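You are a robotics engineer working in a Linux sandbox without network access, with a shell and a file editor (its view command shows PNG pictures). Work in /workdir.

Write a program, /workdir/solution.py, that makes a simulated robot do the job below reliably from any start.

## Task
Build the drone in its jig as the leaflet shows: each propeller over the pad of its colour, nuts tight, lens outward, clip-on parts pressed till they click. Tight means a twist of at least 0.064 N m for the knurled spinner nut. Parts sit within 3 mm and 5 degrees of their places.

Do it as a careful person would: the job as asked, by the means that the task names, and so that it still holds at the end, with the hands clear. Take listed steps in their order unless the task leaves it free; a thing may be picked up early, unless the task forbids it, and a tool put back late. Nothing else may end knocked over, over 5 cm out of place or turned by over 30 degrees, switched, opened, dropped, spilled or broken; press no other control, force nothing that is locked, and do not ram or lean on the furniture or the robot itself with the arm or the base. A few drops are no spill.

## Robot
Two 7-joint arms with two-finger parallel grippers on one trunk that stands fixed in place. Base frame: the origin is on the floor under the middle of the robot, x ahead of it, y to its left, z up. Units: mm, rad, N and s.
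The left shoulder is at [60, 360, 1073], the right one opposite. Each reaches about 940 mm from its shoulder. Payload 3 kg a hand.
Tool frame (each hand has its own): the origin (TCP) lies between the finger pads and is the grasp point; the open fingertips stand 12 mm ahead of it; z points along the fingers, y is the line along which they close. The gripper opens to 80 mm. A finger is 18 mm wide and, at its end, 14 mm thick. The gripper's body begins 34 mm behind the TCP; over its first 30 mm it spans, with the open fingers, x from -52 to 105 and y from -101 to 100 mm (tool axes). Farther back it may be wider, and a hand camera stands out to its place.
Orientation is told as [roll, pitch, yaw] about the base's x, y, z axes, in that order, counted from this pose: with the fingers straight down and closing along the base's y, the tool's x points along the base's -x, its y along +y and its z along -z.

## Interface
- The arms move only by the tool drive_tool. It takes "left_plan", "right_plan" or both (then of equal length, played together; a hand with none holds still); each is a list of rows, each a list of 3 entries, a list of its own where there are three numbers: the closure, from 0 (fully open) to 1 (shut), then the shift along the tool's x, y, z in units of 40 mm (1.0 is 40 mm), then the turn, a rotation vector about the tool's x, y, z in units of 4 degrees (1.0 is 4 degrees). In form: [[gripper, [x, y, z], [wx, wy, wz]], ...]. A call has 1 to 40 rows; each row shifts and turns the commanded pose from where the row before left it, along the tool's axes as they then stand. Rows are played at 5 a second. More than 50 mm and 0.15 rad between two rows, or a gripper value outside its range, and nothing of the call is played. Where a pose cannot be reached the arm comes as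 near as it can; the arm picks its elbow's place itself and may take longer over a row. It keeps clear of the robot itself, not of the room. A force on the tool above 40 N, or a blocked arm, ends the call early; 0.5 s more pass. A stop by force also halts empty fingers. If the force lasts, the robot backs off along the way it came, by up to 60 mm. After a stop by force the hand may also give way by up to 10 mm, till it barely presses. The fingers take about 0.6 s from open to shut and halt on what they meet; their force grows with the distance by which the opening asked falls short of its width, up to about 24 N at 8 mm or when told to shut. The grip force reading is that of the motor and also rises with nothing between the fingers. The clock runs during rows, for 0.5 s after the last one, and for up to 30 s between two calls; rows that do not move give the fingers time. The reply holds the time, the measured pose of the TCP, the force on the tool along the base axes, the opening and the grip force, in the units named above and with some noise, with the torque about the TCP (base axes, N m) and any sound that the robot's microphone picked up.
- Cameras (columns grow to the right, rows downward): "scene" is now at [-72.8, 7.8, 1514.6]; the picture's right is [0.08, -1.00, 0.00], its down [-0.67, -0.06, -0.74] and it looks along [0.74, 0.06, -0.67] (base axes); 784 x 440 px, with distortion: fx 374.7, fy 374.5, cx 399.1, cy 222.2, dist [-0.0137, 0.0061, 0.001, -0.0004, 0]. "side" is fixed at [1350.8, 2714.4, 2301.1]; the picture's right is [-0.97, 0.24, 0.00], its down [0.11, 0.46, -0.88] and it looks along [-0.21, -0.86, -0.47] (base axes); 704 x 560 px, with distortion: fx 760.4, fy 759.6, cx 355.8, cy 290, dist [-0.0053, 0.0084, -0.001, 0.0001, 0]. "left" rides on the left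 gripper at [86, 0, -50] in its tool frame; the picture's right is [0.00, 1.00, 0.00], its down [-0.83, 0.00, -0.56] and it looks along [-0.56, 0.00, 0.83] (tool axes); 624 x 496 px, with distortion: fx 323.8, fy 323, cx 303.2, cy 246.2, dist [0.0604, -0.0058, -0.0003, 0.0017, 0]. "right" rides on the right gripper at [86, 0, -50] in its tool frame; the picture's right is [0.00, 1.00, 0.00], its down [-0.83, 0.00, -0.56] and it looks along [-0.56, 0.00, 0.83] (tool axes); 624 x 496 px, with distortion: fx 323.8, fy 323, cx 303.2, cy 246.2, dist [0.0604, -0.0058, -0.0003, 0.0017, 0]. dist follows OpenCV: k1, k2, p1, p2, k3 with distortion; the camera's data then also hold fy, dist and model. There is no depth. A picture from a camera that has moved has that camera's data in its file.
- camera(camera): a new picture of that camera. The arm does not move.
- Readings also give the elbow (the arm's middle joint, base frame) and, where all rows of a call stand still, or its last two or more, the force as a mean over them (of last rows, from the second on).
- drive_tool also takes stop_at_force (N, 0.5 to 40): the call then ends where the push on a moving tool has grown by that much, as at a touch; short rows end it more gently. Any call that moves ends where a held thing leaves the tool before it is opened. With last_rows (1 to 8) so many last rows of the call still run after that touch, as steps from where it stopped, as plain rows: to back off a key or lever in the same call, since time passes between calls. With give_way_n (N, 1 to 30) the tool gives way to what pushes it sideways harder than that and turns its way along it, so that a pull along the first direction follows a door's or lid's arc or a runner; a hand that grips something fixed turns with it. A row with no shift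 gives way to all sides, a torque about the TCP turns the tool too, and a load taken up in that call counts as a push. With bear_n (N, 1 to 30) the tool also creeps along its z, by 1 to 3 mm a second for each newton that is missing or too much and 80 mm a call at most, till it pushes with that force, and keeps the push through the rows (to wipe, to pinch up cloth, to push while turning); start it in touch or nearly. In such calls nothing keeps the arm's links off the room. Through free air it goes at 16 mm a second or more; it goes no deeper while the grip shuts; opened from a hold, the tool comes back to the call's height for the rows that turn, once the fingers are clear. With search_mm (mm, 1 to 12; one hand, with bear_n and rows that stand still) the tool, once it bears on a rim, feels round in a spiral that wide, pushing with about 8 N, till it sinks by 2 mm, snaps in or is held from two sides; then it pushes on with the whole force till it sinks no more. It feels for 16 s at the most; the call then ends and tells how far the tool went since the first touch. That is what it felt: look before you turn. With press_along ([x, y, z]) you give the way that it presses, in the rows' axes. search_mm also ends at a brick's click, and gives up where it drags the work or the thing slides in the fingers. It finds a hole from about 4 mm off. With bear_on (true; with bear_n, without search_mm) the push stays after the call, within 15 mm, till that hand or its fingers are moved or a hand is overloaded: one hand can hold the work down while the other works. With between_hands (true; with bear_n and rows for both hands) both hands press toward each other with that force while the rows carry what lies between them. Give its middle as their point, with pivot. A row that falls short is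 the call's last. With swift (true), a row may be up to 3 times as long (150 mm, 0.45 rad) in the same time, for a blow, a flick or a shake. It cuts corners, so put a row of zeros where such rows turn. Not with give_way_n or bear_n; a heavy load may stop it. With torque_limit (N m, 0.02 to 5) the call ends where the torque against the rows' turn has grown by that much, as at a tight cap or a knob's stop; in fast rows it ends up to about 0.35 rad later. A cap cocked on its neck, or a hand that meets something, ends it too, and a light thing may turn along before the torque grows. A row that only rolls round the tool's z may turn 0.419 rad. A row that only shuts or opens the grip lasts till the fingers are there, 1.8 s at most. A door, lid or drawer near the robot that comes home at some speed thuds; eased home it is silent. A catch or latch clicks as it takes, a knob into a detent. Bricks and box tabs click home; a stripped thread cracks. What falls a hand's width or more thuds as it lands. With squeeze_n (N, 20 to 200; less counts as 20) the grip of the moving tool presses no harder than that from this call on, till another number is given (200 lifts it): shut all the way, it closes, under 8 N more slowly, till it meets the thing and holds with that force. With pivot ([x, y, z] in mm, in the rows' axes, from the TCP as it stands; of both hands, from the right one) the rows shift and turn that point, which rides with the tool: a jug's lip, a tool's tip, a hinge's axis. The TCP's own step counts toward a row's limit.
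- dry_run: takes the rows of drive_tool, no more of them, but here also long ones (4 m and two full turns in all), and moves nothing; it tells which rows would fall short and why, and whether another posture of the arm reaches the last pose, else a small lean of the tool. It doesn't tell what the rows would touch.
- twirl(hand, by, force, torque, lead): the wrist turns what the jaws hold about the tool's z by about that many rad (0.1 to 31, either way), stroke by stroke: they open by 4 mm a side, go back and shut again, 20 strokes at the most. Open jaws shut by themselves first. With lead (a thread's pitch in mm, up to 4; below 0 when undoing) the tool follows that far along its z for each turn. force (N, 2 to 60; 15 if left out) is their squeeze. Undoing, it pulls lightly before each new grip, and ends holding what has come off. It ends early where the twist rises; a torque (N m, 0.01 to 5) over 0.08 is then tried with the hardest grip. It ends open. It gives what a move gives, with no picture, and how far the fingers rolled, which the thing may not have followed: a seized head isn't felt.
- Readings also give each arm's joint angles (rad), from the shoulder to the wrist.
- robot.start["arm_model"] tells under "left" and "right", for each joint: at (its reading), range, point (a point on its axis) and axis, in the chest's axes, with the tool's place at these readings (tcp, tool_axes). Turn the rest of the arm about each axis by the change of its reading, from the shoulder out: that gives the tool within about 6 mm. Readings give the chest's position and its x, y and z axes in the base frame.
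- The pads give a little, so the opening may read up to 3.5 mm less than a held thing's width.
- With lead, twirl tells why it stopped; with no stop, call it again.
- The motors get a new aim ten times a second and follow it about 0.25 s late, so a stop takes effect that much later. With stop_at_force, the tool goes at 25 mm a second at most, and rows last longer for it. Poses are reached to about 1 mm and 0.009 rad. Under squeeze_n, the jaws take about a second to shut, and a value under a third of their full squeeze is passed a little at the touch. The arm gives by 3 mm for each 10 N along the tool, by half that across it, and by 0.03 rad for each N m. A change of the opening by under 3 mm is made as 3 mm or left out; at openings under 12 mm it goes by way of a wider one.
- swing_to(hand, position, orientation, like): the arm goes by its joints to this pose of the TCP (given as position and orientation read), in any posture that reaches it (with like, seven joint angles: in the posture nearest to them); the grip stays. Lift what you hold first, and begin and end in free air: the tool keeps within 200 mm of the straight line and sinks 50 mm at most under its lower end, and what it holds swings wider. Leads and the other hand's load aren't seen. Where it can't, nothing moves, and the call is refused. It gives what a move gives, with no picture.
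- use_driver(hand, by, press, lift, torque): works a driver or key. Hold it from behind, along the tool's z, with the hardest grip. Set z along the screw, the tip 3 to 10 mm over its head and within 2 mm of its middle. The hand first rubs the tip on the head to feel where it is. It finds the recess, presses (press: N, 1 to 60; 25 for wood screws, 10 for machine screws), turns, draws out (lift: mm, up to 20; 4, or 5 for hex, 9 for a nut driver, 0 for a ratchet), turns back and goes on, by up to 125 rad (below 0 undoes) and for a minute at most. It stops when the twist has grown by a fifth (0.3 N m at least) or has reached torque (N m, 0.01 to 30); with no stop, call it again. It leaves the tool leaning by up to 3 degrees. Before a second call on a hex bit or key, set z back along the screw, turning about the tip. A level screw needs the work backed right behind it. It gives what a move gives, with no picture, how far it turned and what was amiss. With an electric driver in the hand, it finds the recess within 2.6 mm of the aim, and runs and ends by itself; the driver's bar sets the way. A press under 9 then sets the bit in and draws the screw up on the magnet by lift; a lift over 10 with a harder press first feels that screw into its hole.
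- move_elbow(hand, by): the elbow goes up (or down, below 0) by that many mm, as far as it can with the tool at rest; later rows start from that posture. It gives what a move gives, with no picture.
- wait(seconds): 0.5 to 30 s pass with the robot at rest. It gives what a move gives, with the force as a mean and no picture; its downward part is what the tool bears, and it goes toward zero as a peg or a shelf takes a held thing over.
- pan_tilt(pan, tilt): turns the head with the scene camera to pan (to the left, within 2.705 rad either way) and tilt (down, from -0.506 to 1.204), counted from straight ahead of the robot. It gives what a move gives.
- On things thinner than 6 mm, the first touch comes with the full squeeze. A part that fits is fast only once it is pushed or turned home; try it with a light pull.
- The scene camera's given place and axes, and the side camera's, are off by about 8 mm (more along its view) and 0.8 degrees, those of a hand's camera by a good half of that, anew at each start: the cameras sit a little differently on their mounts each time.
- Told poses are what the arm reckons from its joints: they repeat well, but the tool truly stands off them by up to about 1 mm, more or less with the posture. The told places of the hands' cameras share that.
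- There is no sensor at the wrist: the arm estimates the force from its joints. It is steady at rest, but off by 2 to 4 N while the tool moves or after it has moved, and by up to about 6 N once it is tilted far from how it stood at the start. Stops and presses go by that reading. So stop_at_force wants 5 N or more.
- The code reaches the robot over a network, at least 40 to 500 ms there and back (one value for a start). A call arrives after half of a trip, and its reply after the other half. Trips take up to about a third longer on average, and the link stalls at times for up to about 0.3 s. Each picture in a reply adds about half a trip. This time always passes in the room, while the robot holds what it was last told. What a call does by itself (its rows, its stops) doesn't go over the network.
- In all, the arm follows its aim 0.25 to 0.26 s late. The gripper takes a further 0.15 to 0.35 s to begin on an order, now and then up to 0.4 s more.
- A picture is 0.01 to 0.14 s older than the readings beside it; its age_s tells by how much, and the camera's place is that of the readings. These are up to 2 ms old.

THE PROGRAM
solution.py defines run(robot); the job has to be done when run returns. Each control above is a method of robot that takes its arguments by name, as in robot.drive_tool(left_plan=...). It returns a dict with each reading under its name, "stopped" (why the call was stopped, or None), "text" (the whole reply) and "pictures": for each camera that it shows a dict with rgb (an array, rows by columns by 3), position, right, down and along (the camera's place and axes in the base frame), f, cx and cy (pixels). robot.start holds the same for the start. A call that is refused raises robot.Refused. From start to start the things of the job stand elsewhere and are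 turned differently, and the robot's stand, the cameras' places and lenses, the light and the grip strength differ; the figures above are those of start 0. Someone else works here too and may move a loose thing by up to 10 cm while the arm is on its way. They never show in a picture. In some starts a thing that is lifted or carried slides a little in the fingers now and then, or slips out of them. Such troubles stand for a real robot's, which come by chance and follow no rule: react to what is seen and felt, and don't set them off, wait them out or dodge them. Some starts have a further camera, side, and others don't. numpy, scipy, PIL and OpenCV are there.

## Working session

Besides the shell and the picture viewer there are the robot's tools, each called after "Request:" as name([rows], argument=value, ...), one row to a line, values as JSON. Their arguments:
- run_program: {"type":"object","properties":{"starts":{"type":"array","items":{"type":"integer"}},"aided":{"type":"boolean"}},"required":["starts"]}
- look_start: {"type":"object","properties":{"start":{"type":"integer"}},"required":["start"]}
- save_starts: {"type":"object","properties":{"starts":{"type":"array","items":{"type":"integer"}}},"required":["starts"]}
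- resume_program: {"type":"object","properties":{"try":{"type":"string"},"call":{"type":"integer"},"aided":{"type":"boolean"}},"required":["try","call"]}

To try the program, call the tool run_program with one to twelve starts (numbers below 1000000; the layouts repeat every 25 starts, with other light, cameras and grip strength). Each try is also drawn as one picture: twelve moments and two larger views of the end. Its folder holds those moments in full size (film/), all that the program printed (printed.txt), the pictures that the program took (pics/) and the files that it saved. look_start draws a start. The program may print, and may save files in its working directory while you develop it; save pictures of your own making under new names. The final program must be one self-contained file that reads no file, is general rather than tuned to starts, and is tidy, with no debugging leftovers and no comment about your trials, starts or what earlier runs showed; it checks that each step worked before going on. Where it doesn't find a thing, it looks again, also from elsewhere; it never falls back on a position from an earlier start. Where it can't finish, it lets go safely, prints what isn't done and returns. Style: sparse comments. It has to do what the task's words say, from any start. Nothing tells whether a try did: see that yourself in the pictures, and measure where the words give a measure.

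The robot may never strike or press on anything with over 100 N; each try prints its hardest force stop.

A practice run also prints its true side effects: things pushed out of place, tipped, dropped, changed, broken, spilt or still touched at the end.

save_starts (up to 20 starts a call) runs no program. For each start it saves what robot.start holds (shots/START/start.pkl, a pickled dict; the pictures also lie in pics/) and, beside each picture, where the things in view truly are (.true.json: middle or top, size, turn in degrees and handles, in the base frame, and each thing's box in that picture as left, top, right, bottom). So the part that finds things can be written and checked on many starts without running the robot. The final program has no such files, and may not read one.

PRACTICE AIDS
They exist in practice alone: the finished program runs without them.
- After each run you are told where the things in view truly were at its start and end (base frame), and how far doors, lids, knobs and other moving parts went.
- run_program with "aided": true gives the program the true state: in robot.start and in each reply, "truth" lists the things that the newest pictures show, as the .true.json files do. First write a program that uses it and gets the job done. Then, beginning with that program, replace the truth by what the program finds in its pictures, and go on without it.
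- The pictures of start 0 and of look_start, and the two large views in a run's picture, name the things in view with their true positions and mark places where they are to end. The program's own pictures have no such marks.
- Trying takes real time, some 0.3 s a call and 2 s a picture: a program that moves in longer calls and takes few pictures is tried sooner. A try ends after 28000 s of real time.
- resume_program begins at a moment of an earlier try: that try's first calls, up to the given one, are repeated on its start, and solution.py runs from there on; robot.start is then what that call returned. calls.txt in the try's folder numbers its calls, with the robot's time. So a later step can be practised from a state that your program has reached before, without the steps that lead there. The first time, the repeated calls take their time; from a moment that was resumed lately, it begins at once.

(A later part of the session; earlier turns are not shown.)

View /workdir/v/a.png

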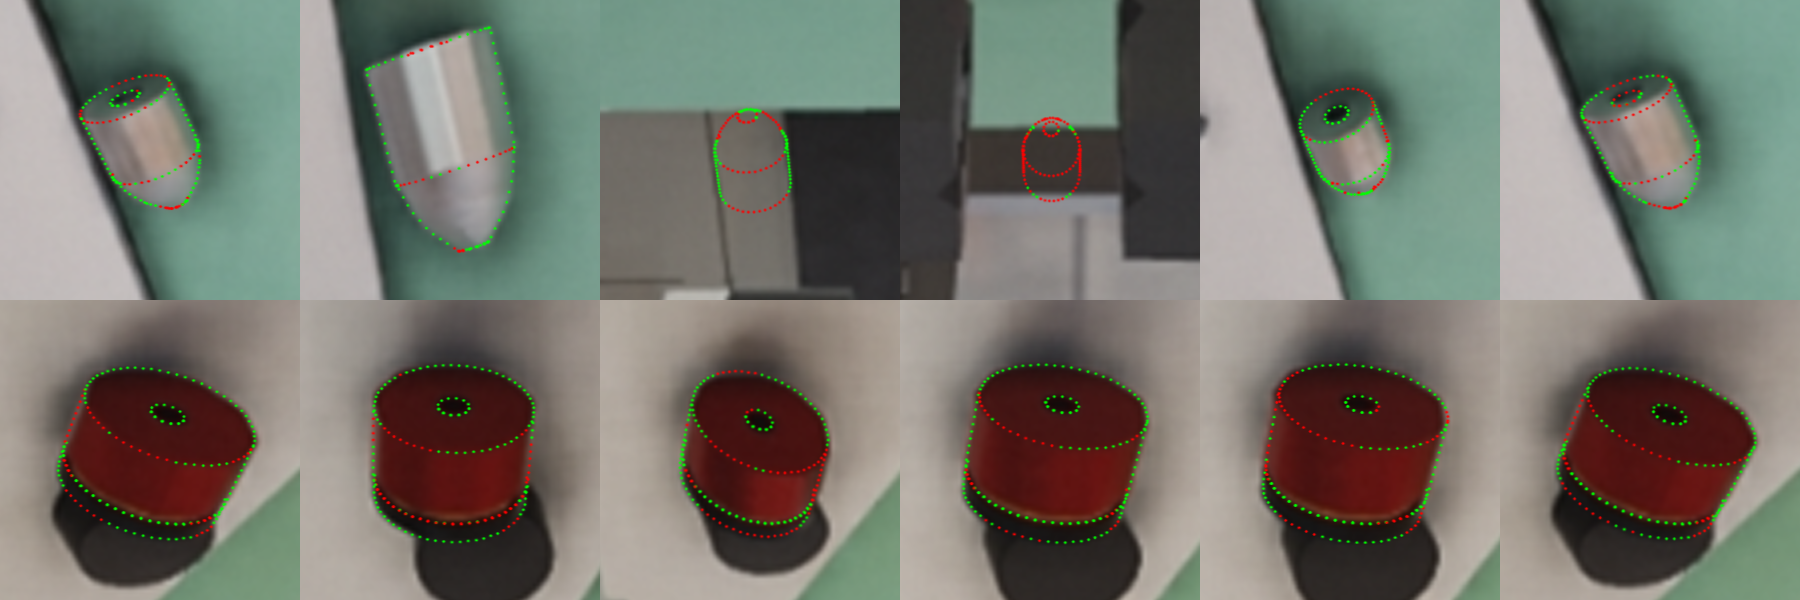

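```bash
cd /workdir && ls && wc -l src/*.py dev/*.py && cat dev/mk.sh
```

```text
__pycache__
dev
old
pics
runs
shots
solution.py
src
start0
v
   219 src/a_head.py
   188 src/b_models.py
   285 src/c_vision.py
   166 src/d_arm.py
   180 src/e_plan.py
   242 src/f_bench.py
   366 src/g_job.py
    46 dev/base.py
    17 dev/col.py
    43 dev/col2.py
   113 dev/debug.py
    54 dev/dims.py
    37 dev/dims2.py
    22 dev/ex1.py
    23 dev/ex10.py
    45 dev/ex11.py
    26 dev/ex12.py
    44 dev/ex13.py
    32 dev/ex2.py
    30 dev/ex20.py
    15 dev/ex3.py
    15 dev/ex4.py
    11 dev/ex5.py
    15 dev/ex6.py
    15 dev/ex7.py
    20 dev/ex8.py
    17 dev/ex9.py
    32 dev/fit_fing.py
    46 dev/fit_frame.py
    14 dev/fit_nut.py
    67 dev/fit_parts.py
    25 dev/geo.py
    14 dev/h1.py
    20 dev/h2.py
    43 dev/h3.py
    13 dev/h4.py
     9 dev/h5.py
     7 dev/h6.py
    14 dev/h7.py
    17 dev/h8.py
    43 dev/lib.py
    76 dev/mock.py
    17 dev/mont.py
    21 dev/p1.py
    16 dev/p2.py
    23 dev/p3.py
    35 dev/rl.py
    13 dev/show.py
     2 dev/sub.py
    27 dev/t1.py
    14 dev/t10.py
    39 dev/t11.py
    18 dev/t12.py
    19 dev/t13.py
    14 dev/t14.py
    13 dev/t15.py
    10 dev/t16.py
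    38 dev/t2.py
    26 dev/t3.py
    23 dev/t4.py
     8 dev/t5.py
    14 dev/t6.py
    10 dev/t7.py
    11 dev/t8.py
    18 dev/t9.py
    12 dev/v1.py
    23 dev/v2.py
    27 dev/v3.py
    22 dev/v4.py
    13 dev/v5.py
    77 dev/xlib.py
  3329 total
#!/bin/bash
# mk.sh: debug build; mk.sh final: clean build
cd /workdir; if [ "$1" = final ]; then cat src/*.py > solution.py; else cat src/*.py dev/debug.py $1 > solution.py; fi; python3 -m py_compile solution.py
```

```bash
cd /workdir && cat src/a_head.py src/b_models.py
```

```text
"""Builds the drone in its jig as the leaflet shows.

Things are found by fitting their known shapes to the hand cameras' pictures. The far half of the
jig is out of reach of an upright hand, so parts are taken and set with the hand leaning outward.
Units: mm, N, s, and degrees unless a name says otherwise.
"""
import contextlib
import copy
import itertools
from collections import Counter
from dataclasses import dataclass

import cv2
import numpy as np
from scipy.spatial.distance import cdist
from scipy.spatial.transform import Rotation

X, Y, Z = np.eye(3)


# ---------------------------------------------------------------- poses (4 x 4 matrices)

def rigid(position=(0, 0, 0), axes=np.eye(3)):
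    pose = np.eye(4)
    pose[:3, :3], pose[:3, 3] = axes, position
    return pose


def shift(x=0.0, y=0.0, z=0.0):
    return rigid((x, y, z))


def turn(x=0.0, y=0.0, z=0.0):
    return rigid(axes=Rotation.from_rotvec([x, y, z], degrees=True).as_matrix())


def raised(pose, height):
    return shift(z=height) @ pose


def levelled(pose):
    return shift(*pose[:3, 3]) @ turn(z=yaw_of(pose))


def nudge(six):
    return shift(*six[:3]) @ turn(*six[3:])


def nudge_about(pose, six):
    """The pose shifted along, and turned in place about, the base's axes."""
    return rigid(pose[:3, 3] + six[:3], turn(*six[3:])[:3, :3] @ pose[:3, :3])


def inv(pose):
    return rigid(-pose[:3, :3].T @ pose[:3, 3], pose[:3, :3].T)


def apply(pose, points):
    return np.asarray(points) @ pose[:3, :3].T + pose[:3, 3]


def unit(v):
    return v / np.maximum(np.linalg.norm(v, axis=-1, keepdims=True), 1e-9)


def dot(a, b):
    return (a * b).sum(-1)


def wrap(angle, period=360.0):
    return np.add(angle, period / 2) % period - period / 2


def yaw_of(pose):
    return np.degrees(np.arctan2(pose[1, 0] - pose[0, 1], pose[0, 0] + pose[1, 1]))


def tilt_of(pose):
    return np.degrees(np.arccos(np.clip(pose[2, 2], -1, 1)))


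def turn_between(a, b):
    return Rotation.from_matrix(a[:3, :3].T @ b[:3, :3]).as_rotvec(degrees=True)


def distance(a, b):
    return np.linalg.norm(a[:3, 3] - b[:3, 3])


# ---------------------------------------------------------------- shapes

def loft(colour, outlines, heights, pose=np.eye(4)):
    """A convex solid through outlines at these heights."""
    return colour, [apply(pose, np.c_[ring, np.full(len(ring), z)]) for ring, z in zip(outlines, heights)]


def prism(colour, outline, z0, z1, pose=np.eye(4)):
    return loft(colour, [outline, outline], [z0, z1], pose)


def rectangle(x0, x1, y0, y1):
    return np.array([[x0, y0], [x1, y0], [x1, y1], [x0, y1]], float)


def box(colour, length, width, z0, z1, at=(0, 0), pose=np.eye(4)):
    return prism(colour, rectangle(-length / 2, length / 2, -width / 2, width / 2) + at, z0, z1, pose)


def turned(colour, profile, at=(0, 0), pose=np.eye(4)):
    """A round solid from its (radius, height) pairs."""
    radii, heights = np.transpose(profile)
    angles = np.linspace(0, 2 * np.pi, 20 if radii.max() > 4 else 12, endpoint=False)
    return loft(colour, [r * np.c_[np.cos(angles), np.sin(angles)] + at for r in radii], heights, pose)


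def rod(colour, radius, z0, z1, at=(0, 0), pose=np.eye(4)):
    return turned(colour, [(radius, z0), (radius, z1)], at, pose)


class Shape:
    """Convex solids, with points along their edges and spots on the faces that have the key colour."""

    def __init__(self, solids, key="", spacing=1.5):
        self.made_of, self.spacing = solids, spacing
        self.colours = np.array([colour for colour, _ in solids])
        self.corners = np.vstack([np.vstack(rings) for _, rings in solids])
        normals, offsets, faces, edges, spots, self.solids, self.hulls = [], [], [], [], [], [], []
        first = 0
        for index, (colour, rings) in enumerate(solids):
            n, bands, base = len(rings[0]), len(rings) - 1, len(normals)
            middle = np.vstack(rings).mean(0)
            sides = [np.array([a[i - 1], a[i], b[i], b[i - 1]]) for a, b in zip(rings, rings[1:]) for i in range(n)]
            for face in sides + [rings[0], rings[-1]]:
                centre = face.mean(0)
                area = np.cross(face - centre, np.roll(face, -1, 0) - centre).sum(0)
                normal = unit(area) * np.sign(area @ (centre - middle))
                if colour == key:
                    spots += [(*p, np.linalg.norm(area) / len(face)) for p in (face + centre) / 2]
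                normals.append(normal)
                offsets.append(normal @ centre)
                faces.append((*centre, np.linalg.norm(area)))
            for k in range(bands + 1):
                for i in range(n):
                    corner, side = first + k * n, base + k * n
                    below = side - n + i if k else base + bands * n
                    above = side + i if k < bands else base + bands * n + 1
                    edges.append((corner + (i - 1) % n, corner + i, below, above, index))
                    if k < bands:
                        edges.append((corner + i, corner + n + i, side + i, side + (i + 1) % n, index))
            radius = np.linalg.norm(np.vstack(rings) - middle, axis=1).max()
            self.solids.append((slice(base, len(normals)), middle, radius))
            self.hulls.append(np.vstack(rings))
            first += (bands + 1) * n
        self.normals, self.offsets = np.array(normals), np.array(offsets)
        self.middle = (self.corners.min(0) + self.corners.max(0)) / 2
        self.radius = np.linalg.norm(self.corners - self.middle, axis=1).max()
        spots = np.reshape(spots, (-1, 4))
        covered = np.cumsum(spots[:, 3])
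        self.key = key
        self.key_spots = spots[np.searchsorted(covered, np.linspace(0.01, 0.99, 48) * covered[-1]), :3] if key else spots[:, :3]
        joined = (cdist(faces, faces) < 1e-6).sum(1) > 1
        edges = np.array([edge for edge in edges if not joined[list(edge[2:4])].any()])
        length = np.linalg.norm(self.corners[edges[:, 1]] - self.corners[edges[:, 0]], axis=1)
        counts = np.maximum(np.round(length / spacing), length > 0.5).astype(int)
        self.edges = np.repeat(edges, counts, axis=0)
        self.along = np.concatenate([(np.arange(n) + 0.5) / max(n, 1) for n in counts])[:, None]
        start, end = self.corners[self.edges[:, 0]], self.corners[self.edges[:, 1]]
        self.points, self.tangents = start + self.along * (end - start), unit(end - start)

    def moved(self, pose):
        return Shape([(colour, [apply(pose, ring) for ring in rings]) for colour, rings in self.made_of], self.key, self.spacing)

    def lowest(self, pose):
        return apply(pose, self.corners)[:, 2].min()

    def highest(self, pose):
        return apply(pose, self.corners)[:, 2].max()

    def cast(self, eye, rays):
        """Distance along each ray to the first solid, and that solid's colour."""
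        depth, colour = np.full(len(rays), np.inf), np.full(len(rays), "", dtype=self.colours.dtype)
        gaps = self.offsets - self.normals @ eye
        for (faces, middle, radius), own in zip(self.solids, self.colours):
            to = middle - eye
            near = np.flatnonzero(to @ to - (rays @ to) ** 2 < radius ** 2)
            if len(near):
                slope = rays[near] @ self.normals[faces].T
                t = gaps[faces] / np.where(abs(slope) < 1e-9, 1e-9, slope)
                enter = np.where(slope < 0, t, 0).max(1)
                hit = (enter < np.where(slope >= 0, t, np.inf).min(1)) & (enter < depth[near])
                depth[near[hit]], colour[near[hit]] = enter[hit], own
        return depth, colour

    def outline(self, eye, others=()):
        """Indices of the edge points that show from eye, and how many would without the other bodies."""
        front = self.normals @ eye > self.offsets
        a, b = self.edges[:, 2], self.edges[:, 3]
        rim = front[a] != front[b]
        crease = front[a] & front[b] & ((self.normals[a] * self.normals[b]).sum(1) < 0.6)
        index = np.flatnonzero(rim | crease)
        sight = self.points[index] - eye
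        outward = unit(np.cross(sight, self.tangents[index]))
        outward *= np.sign(((self.normals[a] + self.normals[b])[index] * outward).sum(1))[:, None]
        rays, own = unit(sight + 0.4 * outward * rim[index, None]), np.linalg.norm(sight, axis=1)
        depth, colour = self.cast(eye, rays)
        seam = rim[index] & (colour == self.colours[self.edges[index, 4]]) & (depth < own + 2)
        bare = (depth > own - 1.2) & ~seam
        return index[bare & (cast_all(others, eye, rays) > own - 1.2)], bare.sum()


def cast_all(bodies, eye, rays):
    """Distance along each ray to the first of the bodies, which are (shape, pose) pairs."""
    depth = np.full(len(rays), np.inf)
    for shape, pose in bodies:
        to = apply(pose, shape.middle) - eye
        near = np.flatnonzero(to @ to - (rays @ to) ** 2 < shape.radius ** 2)
        if len(near):
            depth[near] = np.minimum(depth[near], shape.cast(apply(inv(pose), eye), rays[near] @ pose[:3, :3])[0])
    return depth


# ---------------------------------------------------------------- the kit (z up from each part's foot)

PADS = {"far left": ((84.6, 94.6), "teal"), "far right": ((84.6, -94.6), "orange"),
        "near right": ((-84.6, -94.6), "teal"), "near left": ((-84.6, 94.6), "orange")}
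STACK_X, CAMERA_X, BATTERY_X, ANTENNA_X, POST_PITCH = -15.9, -65.7, 49.8, 96.7, 15.2
TABLE, MAT, JIG_TOP = -39.3, -33.6, -32.0
TABLE_FRONT, TABLE_SIDE = -237, 410
LEAFLET_WIDTH, LEAFLET_LEAN = 412, turn(y=25)
NUT_LEAD = 0.8


def walls(length, width, thickness, height, x):
    return ([box("grey", thickness, width, 0, height, (x + s * (length - thickness) / 2, 0)) for s in (1, -1)]
            + [box("grey", length, thickness, 0, height, (x, s * (width - thickness) / 2)) for s in (1, -1)])


def bore(radius, z, at=(0, 0)):
    return rod("hole", radius, z, z + 0.05, at)


def frame_shape():
    """The drone's frame: z = 0 is the top of its plate, the nose points along -x."""
    solids = [prism("black", rectangle(-81.5, 105.3, -26.75, 26.75), -3.5, 0), rod("brass", 3, 0, 7.9, (ANTENNA_X, 0))]
    for (x, y), colour in PADS.values():
        outward = turn(z=np.degrees(np.arctan2(y, x)))
        solids += [prism("black", rectangle(32, np.hypot(x, y) - 16.5, -6.85, 6.85), -4.1, -0.4, outward),
                   rod(colour, 17.4, -5.2, 0.2, (x, y)),
                   turned("steel", [(2.4, 0.2), (2.4, 33.6), (1.5, 36.2)], (x, y)),
                   rod("brass", 1.45, 0, 22.5, (STACK_X + POST_PITCH * np.sign(x), POST_PITCH * np.sign(y)))]
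    return Shape(solids + walls(67.9, 41, 2.6, 8.4, BATTERY_X) + walls(26, 26, 2.8, 5.5, CAMERA_X), spacing=2)


def jig_shape():
    cups = [box("white", 20, 20, JIG_TOP, -16, at) for at in itertools.product((55, -55), (62, -62))]
    tabs = [box("steel", 34, 34, TABLE, -28, (0, y)) for y in (101, -101)]
    return Shape([box("white", 158, 178, TABLE, JIG_TOP)] + cups + tabs, spacing=20)


def board_shape(colour):
    solids = [box(colour, 37.9, 37.9, 3.3, 4.8), box("black", 10.2, 10.2, 4.8, 5.6)]
    for side in range(4):
        corner = apply(turn(z=90 * side), (POST_PITCH, POST_PITCH, 0))[:2]
        solids += [rod("grommet", 4.1, 0, 7.8, corner), bore(1.75, 7.8, corner),
                   box("white", 4.1, 14, 4.8, 7.1, (16.9, 0), turn(z=90 * side))]
    return Shape(solids, colour)


def camera_shape():
    lens = rod("black", 5.8, 9.2, 18.5, pose=shift(z=13.4) @ turn(y=-90))
    return Shape([box("blue", 18.4, 18.4, 0, 20.5), lens], "blue")


def canopy_shape():
    foot = rectangle(-23.6, 23.6, -23.6, 23.6)
    return Shape([loft("white", [foot, foot, 0.71 * foot], [0, 24.5, 33]), rod("black", 2.9, 33, 37.5)], "white")


def battery_shape():
    foot, top = rectangle(-29.95, 29.95, -16.6, 16.6), rectangle(-28.9, 28.9, -15.55, 15.55)
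    band = [rectangle(20.6, 29.97, -16.62, 16.62), rectangle(20.6, 28.9, -15.55, 15.55)]
    bands = [loft("black", band, [26.25, 27.33], turn(z=end)) for end in (0, 180)]
    return Shape([loft("yellow", [foot, foot, top], [0, 26.25, 27.3]), bore(6.8, 27.3)] + bands, "yellow")


def propeller_shape(colour, hand):
    stations = [(6, 3.6, 2.85), (18, 7.6, 3.4), (36, 8.6, 2.6), (54.6, 6.1, 1.35), (63.3, 2.0, 0.45)]
    rings = [np.array([(x * half, y, 5.2 - hand * x * rise + z) for x, z in rectangle(-1, 1, -0.4, 0.4)])
             for y, half, rise in stations]
    blades = [(colour, [apply(side, inner), apply(side, outer)])
              for side in (turn(), turn(z=180)) for inner, outer in zip(rings, rings[1:])]
    return Shape([rod(colour, 7, 0, 9.5), bore(2.9, 9.5)] + blades, colour)


def nut_shape():
    cone = turned("steel", [(7.75, 12.1), (6.85, 15), (5.1, 18), (2.1, 21)])
    return Shape([rod("steel", 7.85, 0, 12.1), cone, rod("tip", 2.1, 21, 21.05), bore(2.6, -0.05)], "steel", 1.0)


def motor_shape():
    return Shape([rod("black", 13.5, 0, 4), rod("red", 13.65, 4, 18.8), bore(2.75, 18.8)], "red")


def antenna_shape():
    return Shape([rod("brass", 5.9, 0, 12.8), bore(3.4, 12.8), rod("black", 2.4, 12.8, 50), rod("red", 7.85, 50, 65.7)], "red")


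def finger_shape(opening):
    tip = np.array([(8.65, -5.2), (8.65, 9.7), (6, 12), (-6, 12), (-8.65, 9.7), (-8.65, -5.2)])
    sideways = np.eye(4)[[0, 2, 1, 3]]
    solids = []
    for side in (1, -1):
        pose = np.diag([1, side, 1, 1]) @ shift(y=opening / 2)
        solids += [prism("pad", tip, 0, 9.35, pose @ sideways), prism("white", tip, 9.35, 14.1, pose @ sideways),
                   loft("white", [rectangle(-9.5, 9.5, 18.5, 27), rectangle(-8.65, 8.65, 8.1, 15.4)], [-23, -5.2], pose),
                   prism("white", rectangle(-10.5, 10.5, 12, 28), -38, -23, pose)]
    return Shape(solids)


ROUND = tuple(range(0, 360, 10))
TILTS = (0, 8, 15, 21, 27, 32, 37, 41, 45)


@dataclass
class Grip:
    """A way to hold a part: floors are heights of the fingers' lowest corner over its foot, sides are the
    directions that the hand may lean toward, and backs move the fingers against that direction."""
    width: float
    opening: float
    floors: tuple
    sides: tuple = ROUND
    backs: tuple = (0,)
    tilts: tuple = TILTS
    cost: float = 0


@dataclass(eq=False)
class Part:
    """period: the turn after which it looks the same (0 if round); proud: the most that a light push leaves it
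    over its seat; pin: its foot's height over the mat, if it comes on a pin; falls: the sides that it may
    fall on; rest: for a fallen part, the pose of the upright one in its axes."""
    kind: str
    shape: Shape
    period: float
    grips: list
    clicks: bool = False
    proud: float = 3
    pin: float = None
    falls: tuple = ()
    rest: np.ndarray = None

    def fallen(self, side):
        """The part on its side, with its top toward x and the place to grip it over the origin."""
        rest = shift(-self.grips[0].floors[0] - 9) @ turn(y=90) @ turn(z=side)
        rest = raised(rest, -self.shape.lowest(rest))
        shape = self.shape.moved(rest)
        width, floor = np.ptp(shape.corners[:, 1]), max(rest[2, 3] - 12, 1.5)
        grips = [Grip(width, width + 13, (floor, floor + 3), (0, 180), tilts=(-24, -20, -14, 0, 20, 40, 45, 50))]
        return Part(self.kind, shape, 360, grips, rest=rest)


FRAME, JIG = frame_shape(), jig_shape()
PINS = {0: Shape([rod("steel", 2, 0, 7)]), 7.8: Shape([rod("steel", 5, 0, 7.8), rod("steel", 2, 7.8, 15)])}
LEAFLET = Shape([box("white", 4, LEAFLET_WIDTH + 20, 0, 295, pose=LEAFLET_LEAN)], spacing=20)
SQUARE, LENGTHWISE = (0, 90, 180, 270), (0, 180)
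BOARD_GRIPS = [Grip(38, 52, (2,), SQUARE)]
HUB_GRIPS = [Grip(14, 32, (2,), (90, 270)), Grip(14, 44, (2,), (68, 112, 248, 292), cost=2),
             Grip(14, 54, (2,), (45, 135, 225, 315), cost=4)]
PARTS = {part.kind: part for part in [
    Part("power board", board_shape("purple"), 90, BOARD_GRIPS),
    Part("flight board", board_shape("green"), 90, BOARD_GRIPS),
    Part("nose camera", camera_shape(), 360, [Grip(18.5, 36, (8.5,), LENGTHWISE)], True, 3.5, falls=(0, 90, 270)),
    Part("canopy", canopy_shape(), 90, [Grip(47, 60, (10, 14), SQUARE), Grip(5.8, 24, (33.5,), cost=8)], True, 4, falls=(0,)),
    Part("battery", battery_shape(), 180, [Grip(33.5, 48, (11, 15, 19), LENGTHWISE, (0, 10, 20))], True, 7, falls=(90,)),
    Part("motor", motor_shape(), 0, [Grip(27.3, 42, (4, 9))], pin=0, falls=(0,)),
    Part("orange propeller", propeller_shape("orange", 1), 180, HUB_GRIPS, pin=7.8),
    Part("teal propeller", propeller_shape("teal", -1), 180, HUB_GRIPS, pin=7.8),
    Part("nut", nut_shape(), 0, [Grip(15.7, 28, (2.5,))], False, 7.2, 0, (0,)),
    Part("puck", Shape([rod("black", 12.9, 0, 11.8)], "black"), 0, [Grip(25.8, 40, (2.5,))], True, 3.3, 0, (0,)),
    Part("antenna", antenna_shape(), 0, [Grip(15.7, 32, (48,))], True, 5, 0, (0,)),
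]}
FALLEN = {kind: [part.fallen(side) for side in part.falls] for kind, part in PARTS.items()}


@dataclass(eq=False)
class Step:
    """seat: the part's place in the frame's axes; entry: how far over it the part meets its guides."""
    name: str
    kind: str
    seat: np.ndarray
    entry: float
    spins: bool = False


MOTORS = [Step(f"{pad} motor", "motor", shift(*at, 0.2), 36, True) for pad, (at, _) in PADS.items()]
PROPELLERS = [Step(f"{pad} propeller", f"{colour} propeller", shift(*at, 19), 17.2, True) for pad, (at, colour) in PADS.items()]
NUTS = [Step(f"{pad} nut", "nut", shift(*at, 28.5), 7.7, True) for pad, (at, _) in PADS.items()]
STEPS = [
    Step("power board", "power board", shift(STACK_X), 22.5),
    Step("flight board", "flight board", shift(STACK_X, 0, 8), 14.5),
    Step("nose camera", "nose camera", shift(CAMERA_X), 5.5),
    Step("canopy", "canopy", shift(STACK_X), 23),
    Step("battery", "battery", shift(BATTERY_X), 8.4),
    *MOTORS, *PROPELLERS, *NUTS,
    Step("antenna", "antenna", shift(ANTENNA_X), 7.9, True),
    Step("puck", "puck", shift(STACK_X, 0, 33), 4.5, True),
]
```

```bash
cd /workdir && cat src/c_vision.py
```

```text
# ---------------------------------------------------------------- pictures

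TOLD_CAMERA = rigid((86, 0, -50), np.array([[0, -0.8274, -0.5617], [1, 0, 0], [0, -0.5617, 0.8274]]))

# hue, how far it may be off, range of saturation, range of brightness
COLOURS = {"orange": (26, 14, 0.42, 2, 0.25, 2), "teal": (185, 17, 0.42, 2, 0.2, 2), "yellow": (52, 14, 0.38, 2, 0.35, 2),
           "red": (0, 16, 0.45, 2, 0.12, 2), "blue": (220, 20, 0.42, 2, 0.15, 2), "purple": (268, 32, 0.16, 2, 0.15, 2),
           "green": (105, 45, 0.22, 2, 0.12, 2), "white": (0, 999, -1, 0.22, 0.55, 2), "black": (0, 999, -1, 0.45, -1, 0.36),
           "steel": (0, 999, -1, 0.26, 0.2, 2)}


class View:
    """A hand camera's picture, with the tool's pose and the opening it was taken at."""

    def __init__(self, picture, tool, opening, mount):
        self.tool, self.camera = tool, tool @ mount
        self.fingers = finger_shape(opening), self.tool
        self.focal = np.array([picture["f"], picture.get("fy", picture["f"])])
        self.centre = np.array([picture["cx"], picture["cy"]])
        self.dist = np.array(picture.get("dist", np.zeros(5)), float)
        self.rgb = picture["rgb"][:, :, :3].astype(np.float32)
        self.size = np.array(self.rgb.shape[1::-1])
        self.smooth = cv2.GaussianBlur(self.rgb, (0, 0), 0.6)
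        self.maps = {}

    def remounted(self, mount):
        view = copy.copy(self)
        view.camera = self.tool @ mount
        return view

    def structure(self, blur):
        """Products of the colour gradients (xx, xy, yy) at each pixel, with soft shadows filtered out."""
        if blur not in self.maps:
            fine, coarse = (cv2.GaussianBlur(self.rgb, (0, 0), width) for width in (blur, 2.5 * blur))
            gy, gx = np.gradient((fine - coarse) * blur, axis=(0, 1))
            self.maps[blur] = np.dstack([(a * b).sum(2) for a, b in ((gx, gx), (gx, gy), (gy, gy))])
        return self.maps[blur]

    def likeness(self, colour):
        if colour not in self.maps:
            hue, off, s0, s1, v0, v1 = COLOURS[colour]
            h, s, v = cv2.split(cv2.cvtColor(self.smooth / 255, cv2.COLOR_RGB2HSV))
            margins = (off - abs(wrap(h - hue))) / 10, np.minimum(s - s0, s1 - s) / 0.12, np.minimum(v - v0, v1 - v) / 0.12
            self.maps[colour] = np.prod(np.clip(0.5 + np.array(margins), 0, 1), axis=0)
        return self.maps[colour]

    def project(self, points):
        local = apply(inv(self.camera), points)
        x, y = (np.clip(local[..., i] / np.maximum(local[..., 2], 1.0), -1.6, 1.6) for i in (0, 1))
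        k1, k2, p1, p2, k3 = self.dist
        r2 = x * x + y * y
        radial = 1 + r2 * (k1 + r2 * (k2 + r2 * k3))
        bent = np.stack([x * radial + 2 * p1 * x * y + p2 * (r2 + 2 * x * x),
                         y * radial + p1 * (r2 + 2 * y * y) + 2 * p2 * x * y], -1)
        return bent * self.focal + self.centre

    def rays(self, pixels):
        flat = cv2.undistortPoints(((pixels - self.centre) / self.focal)[:, None], np.eye(3), self.dist)[:, 0]
        return unit(np.c_[flat, np.ones(len(flat))]) @ self.camera[:3, :3].T

    def shows(self, pixels, margin=3):
        return ((pixels > margin) & (pixels < self.size - 1 - margin)).all(-1)

    def sees(self, points, others):
        """Which points lie in the picture with nothing in front of them."""
        sight = points - self.camera[:3, 3]
        free = cast_all([*others, self.fingers], self.camera[:3, 3], unit(sight)) > np.linalg.norm(sight, axis=1) - 0.3
        return free & self.shows(self.project(points))

    def outline(self, shape, pose, others, margin=3):
        """The shape's edge points that show, their directions, and the share of them that nothing hides."""
        back = inv(pose)
        index, whole = shape.outline(apply(back, self.camera[:3, 3]), [(s, back @ p) for s, p in [*others, self.fingers]])
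        index = index[self.shows(self.project(apply(pose, shape.points[index])), margin)]
        return shape.points[index], shape.tangents[index], len(index) / max(whole, 1)


def sample(image, pixels):
    count = pixels.size // 2
    rows = np.zeros((count // 500 + 1, 500, 2), np.float32)
    rows.reshape(-1, 2)[:count] = pixels.reshape(-1, 2)
    values = cv2.remap(image, rows, None, cv2.INTER_LINEAR, borderMode=cv2.BORDER_REPLICATE)
    return values.reshape(-1, *image.shape[2:])[:count].reshape(pixels.shape[:-1] + image.shape[2:])


class Match:
    """The picture's edges next to a shape's outline."""

    def __init__(self, view, shape, pose, others, reach):
        self.points, tangents, _ = view.outline(shape, pose, others, reach + 2)
        pixels = view.project(apply(pose, self.points))
        tangent = unit(view.project(apply(pose, self.points + 0.1 * tangents)) - pixels)
        self.normal = tangent[:, ::-1] * [-1, 1]
        self.found, self.weight = pixels, np.zeros(len(pixels))
        if len(pixels) == 0:
            return
        steps = np.arange(-reach - 1, reach + 1.01, 0.5)
        line = pixels[:, None] + steps[None, :, None] * self.normal[:, None]
        profile = sum(sample(view.smooth, line + s * tangent[:, None]) for s in (-1.2, 0, 1.2)) / 3
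        slope = np.linalg.norm(profile[:, 2:] - profile[:, :-2], axis=2)
        low, mid, high = slope[:, :-2], slope[:, 1:-1], slope[:, 2:]
        steps = steps[2:-2]
        merit = np.sqrt(mid) * ((mid >= low) & (mid > high)) * np.exp(-0.7 * (steps / reach) ** 2)
        rows, best = np.arange(len(pixels)), merit.argmax(1)
        low, mid, high = low[rows, best], mid[rows, best], high[rows, best]
        fine = np.clip(0.25 * (high - low) / np.maximum(2 * mid - low - high, 1e-3), -0.25, 0.25)
        self.found = pixels + (steps[best] + fine)[:, None] * self.normal
        self.weight = np.clip((mid - 4) / 14, 0, 1) * (merit[rows, best] > 0)

    def errors(self, view, pose):
        return ((view.project(apply(pose, self.points)) - self.found) * self.normal).sum(1)


def refine(scene, spread, reaches=(5, 3, 2), start=0):
    """Fits the numbers of scene(numbers) -> [(view, shape, pose, other bodies)], each expected at 0 with the given
    spread. Returns them and the share of the outlines that lies on the pictures' edges."""
    spread = np.asarray(spread, float)
    numbers = np.zeros(len(spread)) + start
    for reach in reaches:
        matches = [Match(*sight, reach) for sight in scene(numbers)]
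        weight = np.concatenate([m.weight for m in matches])
        if len(weight) < 12:
            return numbers, 0.0

        def errors(values):
            return np.concatenate([m.errors(view, pose) for m, (view, _, pose, _) in zip(matches, scene(values))])

        error = errors(numbers)
        slopes = np.array([(errors(numbers + 0.01 * e) - error) / 0.01 for e in np.eye(len(spread))]).T
        step = np.zeros(len(spread))
        for scale in np.geomspace(reach / 2, reach / 5, 6):
            w = 0.25 * weight / (1 + ((error + slopes @ step) / scale) ** 2) ** 2
            step = -np.linalg.solve((slopes.T * w) @ slopes + np.diag(spread ** -2),
                                    (slopes.T * w) @ error + numbers / spread ** 2)
        numbers = numbers + step
    return numbers, float(np.mean((abs(errors(numbers)) < 1.0) * (weight > 0.15)))


def grid(*axes):
    return np.stack(np.meshgrid(*axes, indexing="ij"), -1).reshape(-1, len(axes))


def span(half, step):
    count = int(np.ceil(half / step))
    return np.arange(-count, count + 1) * step


def sweep(view, shape, pose, others, offsets=np.zeros((1, 3)), blur=0.7, most=150):
    """How well outline and colour agree with the picture, with the shape shifted by each offset (base axes)."""
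    points, tangents, shown = view.outline(shape, pose, others)
    if len(points) < 8 or shown < 0.15:
        return np.zeros(len(offsets))
    thin = slice(None, None, 1 + len(points) // most)
    points, ahead = apply(pose, points[thin]), apply(pose, points[thin] + 0.1 * tangents[thin])
    tx, ty = unit(view.project(ahead) - view.project(points)).T
    xx, xy, yy = np.moveaxis(sample(view.structure(blur), view.project(points + offsets[:, None])), -1, 0)
    along = xx * tx * tx + 2 * xy * tx * ty + yy * ty * ty
    score = ((xx + yy - 2 * along) / (xx + yy + 1.5 * np.sqrt(xx + yy) + 0.2)).mean(1)
    spots = apply(pose, shape.key_spots)
    spots = spots[view.sees(spots, [*others, (shape, pose)])]
    if len(spots) > 2:
        score *= 0.2 + 0.8 * sample(view.likeness(shape.key), view.project(spots + offsets[:, None])).mean(1)
    return score


def settle(views, shape, rough, others, spread):
    """The pose refined on all the views, and its score; spread is along and about the base's axes."""
    numbers, share = refine(lambda numbers: [(view, shape, nudge_about(rough, numbers), others) for view in views], spread)
    pose = nudge_about(rough, numbers)
    return pose, np.sqrt(share) * np.mean([sweep(view, shape, pose, others) for view in views])


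def locate(view, shape, poses, others, offsets, spread, blur=0.8):
    """The best of the poses, shifted by the best offset and settled."""
    scores = np.array([sweep(view, shape, pose, others, offsets, blur) for pose in poses])
    which, where = np.unravel_index(scores.argmax(), scores.shape)
    rough = shift(*offsets[where]) @ poses[which]
    return settle([view], shape, rough, others, spread)


def search(view, shape, rests, places, others):
    """Where the shape shows, lying in one of its rests on one of the places: [(score, pose)], best first."""
    height = np.mean([apply(rest, shape.key_spots)[:, 2].mean() for rest in rests])
    middles = places + height * Z
    tinted = cv2.dilate(view.likeness(shape.key), np.ones((9, 9)))
    edged = cv2.dilate(view.structure(1.1)[..., ::2].sum(2), np.ones((31, 31)))
    pixels = view.project(middles)
    keep = np.flatnonzero(view.shows(pixels) & (sample(tinted, pixels) > 0.5) & (sample(edged, pixels) > 8))
    places = places[keep[view.sees(middles[keep], others)]]
    tiles, seeds = places[:, :2] // 50 @ [1000, 1], []
    for tile in np.unique(tiles):
        own = places[tiles == tile]
        middle = own.mean(0)
        for rest in rests:
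            scores = sweep(view, shape, shift(*middle) @ rest, others, own - middle, 1.1, 80)
            seeds.append((scores.max(), shift(*own[scores.argmax()]) @ rest))
    found = []
    for _, seed in apart([s for s in seeds if s[0] > 0.2], shape, 12)[:8]:
        pose, score = locate(view, shape, [seed], others, grid(span(3, 0.75), span(3, 0.75), [0]), [2, 2, 1, 0.1, 0.1, 4])
        found.append((score * min(1, 1.5 * view.outline(shape, pose, others)[2]), pose))
    return apart(found, shape, 12)


def apart(scored, shape, gap):
    """The best of (score, pose) pairs, less those within gap of a better one."""
    kept = []
    for score, pose in sorted(scored, key=lambda pair: -pair[0]):
        if all(np.linalg.norm(apply(pose, shape.middle) - apply(other, shape.middle)) > gap for _, other in kept):
            kept.append((score, pose))
    return kept


def blobs(view, colour):
    """Rays to the largest roundish patches of a colour."""
    _, _, stats, middles = cv2.connectedComponentsWithStats((view.likeness(colour) > 0.5).astype(np.uint8))
    width, height, area = stats[:, 2:].T
    keep = np.flatnonzero((area > 60) & (area > 0.4 * np.maximum(width, height) ** 2) & (width < view.size[0] / 3))
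    keep = keep[np.argsort(-area[keep])][:6]
    return view.rays(middles[keep]) if len(keep) else np.zeros((0, 3))


def find_frame(view):
    """The frame's pose from three of its coloured pads, or None."""
    eye, rays, guesses = view.camera[:3, 3], {colour: blobs(view, colour) for colour in ("orange", "teal")}, []
    for pads in itertools.combinations(PADS.values(), 3):
        model = np.array([complex(*at) for at, _ in pads])
        for three in itertools.product(*(rays[colour][rays[colour][:, 2] < -0.2] for _, colour in pads)):
            seen = np.array([complex(*(ray[:2] / -ray[2])) for ray in three])
            if seen.std() > 0.02:
                factor, origin = np.polyfit(seen, model, 1)
                miss, drop = abs(factor * seen + origin - model).max(), abs(factor)
                foot = -origin / factor * drop
                guesses.append((miss, shift(*eye) @ shift(foot.real, foot.imag, -drop) @ turn(z=-np.angle(factor, True))))
    fits = [locate(view, FRAME, [pose], [], grid(span(4, 2), span(4, 2), span(6, 3)), [3, 3, 5, 0.7, 0.7, 2], 1.6)
            for miss, pose in sorted(guesses, key=lambda pair: pair[0])[:8] if miss < 9]
    pose, score = max(fits, key=lambda pair: pair[1], default=(None, 0))
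    return pose if score > 0.25 else None


def find_leaflet(views, frame):
    """The leaflet's pose behind the frame, from its white rim against what lies round it."""
    half = LEAFLET_WIDTH / 2
    rim = np.array([(y, 0, 0, 1) for y in np.arange(8 - half, half, 16)]
                   + [(s * half, z, -s, 0) for s in (1, -1) for z in np.arange(8, 130, 12)])
    inner, outer = (apply(LEAFLET_LEAN, np.c_[np.zeros(len(rim)), rim[:, :2] + d * rim[:, 2:]]) for d in (5, -6))
    whites = []
    for view in views:
        white = cv2.GaussianBlur(view.rgb.min(2) / 255, (0, 0), 1.5)
        shape, tool = view.fingers
        for corners in np.split(view.project(apply(tool, shape.corners)), 2):
            cv2.fillConvexPoly(white, cv2.convexHull(corners.astype(np.int32)), np.nan)
        white[[0, -1]] = white[:, [0, -1]] = np.nan
        whites.append(white)
    places = apply(frame, grid(np.arange(90, 330, 4), span(320, 8), [TABLE]))
    best = []
    for yaw in yaw_of(frame) + span(24, 2):
        score = 0
        for view, white in zip(views, whites):
            a, b = (sample(white, view.project(places[:, None] + apply(turn(z=yaw), side))) for side in (inner, outer))
            score = score + np.nansum(np.clip(a - b, -0.25, 0.25), axis=1)
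        best.append((score.max(), shift(*places[score.argmax()]) @ turn(z=yaw)))
    score, pose = max(best, key=lambda pair: pair[0])
    return pose if score > 4 else None


def fit_fingers(view):
    """The camera's mount, roughly, from where the fingers show."""
    shape, tool = view.fingers
    bare = view.remounted(TOLD_CAMERA)
    bare.fingers = shape, shift(z=1e4)
    pose, _ = locate(bare, shape, [tool], [], grid(*[span(16, 1.5)] * 3), [2, 2, 2, 0.1, 0.1, 0.1], 2.0)
    return inv(pose) @ bare.camera


def calibrate(views, mount, frame):
    """The camera's mount and the frame's pose that suit all views of the frame and the fingers."""
    def scene(numbers):
        placed = [view.remounted(mount @ nudge(numbers[:6])) for view in views]
        return ([(view, FRAME, nudge_about(frame, numbers[6:]), []) for view in placed]
                + [(view, *view.fingers, []) for view in placed[:2]])

    numbers, share = refine(scene, [3, 3, 3, 0.7, 0.7, 0.7, 5, 5, 5, 0.1, 0.1, 2], (9, 7, 5, 4, 3, 2, 2))
    return mount @ nudge(numbers[:6]), nudge_about(frame, numbers[6:]), share
```

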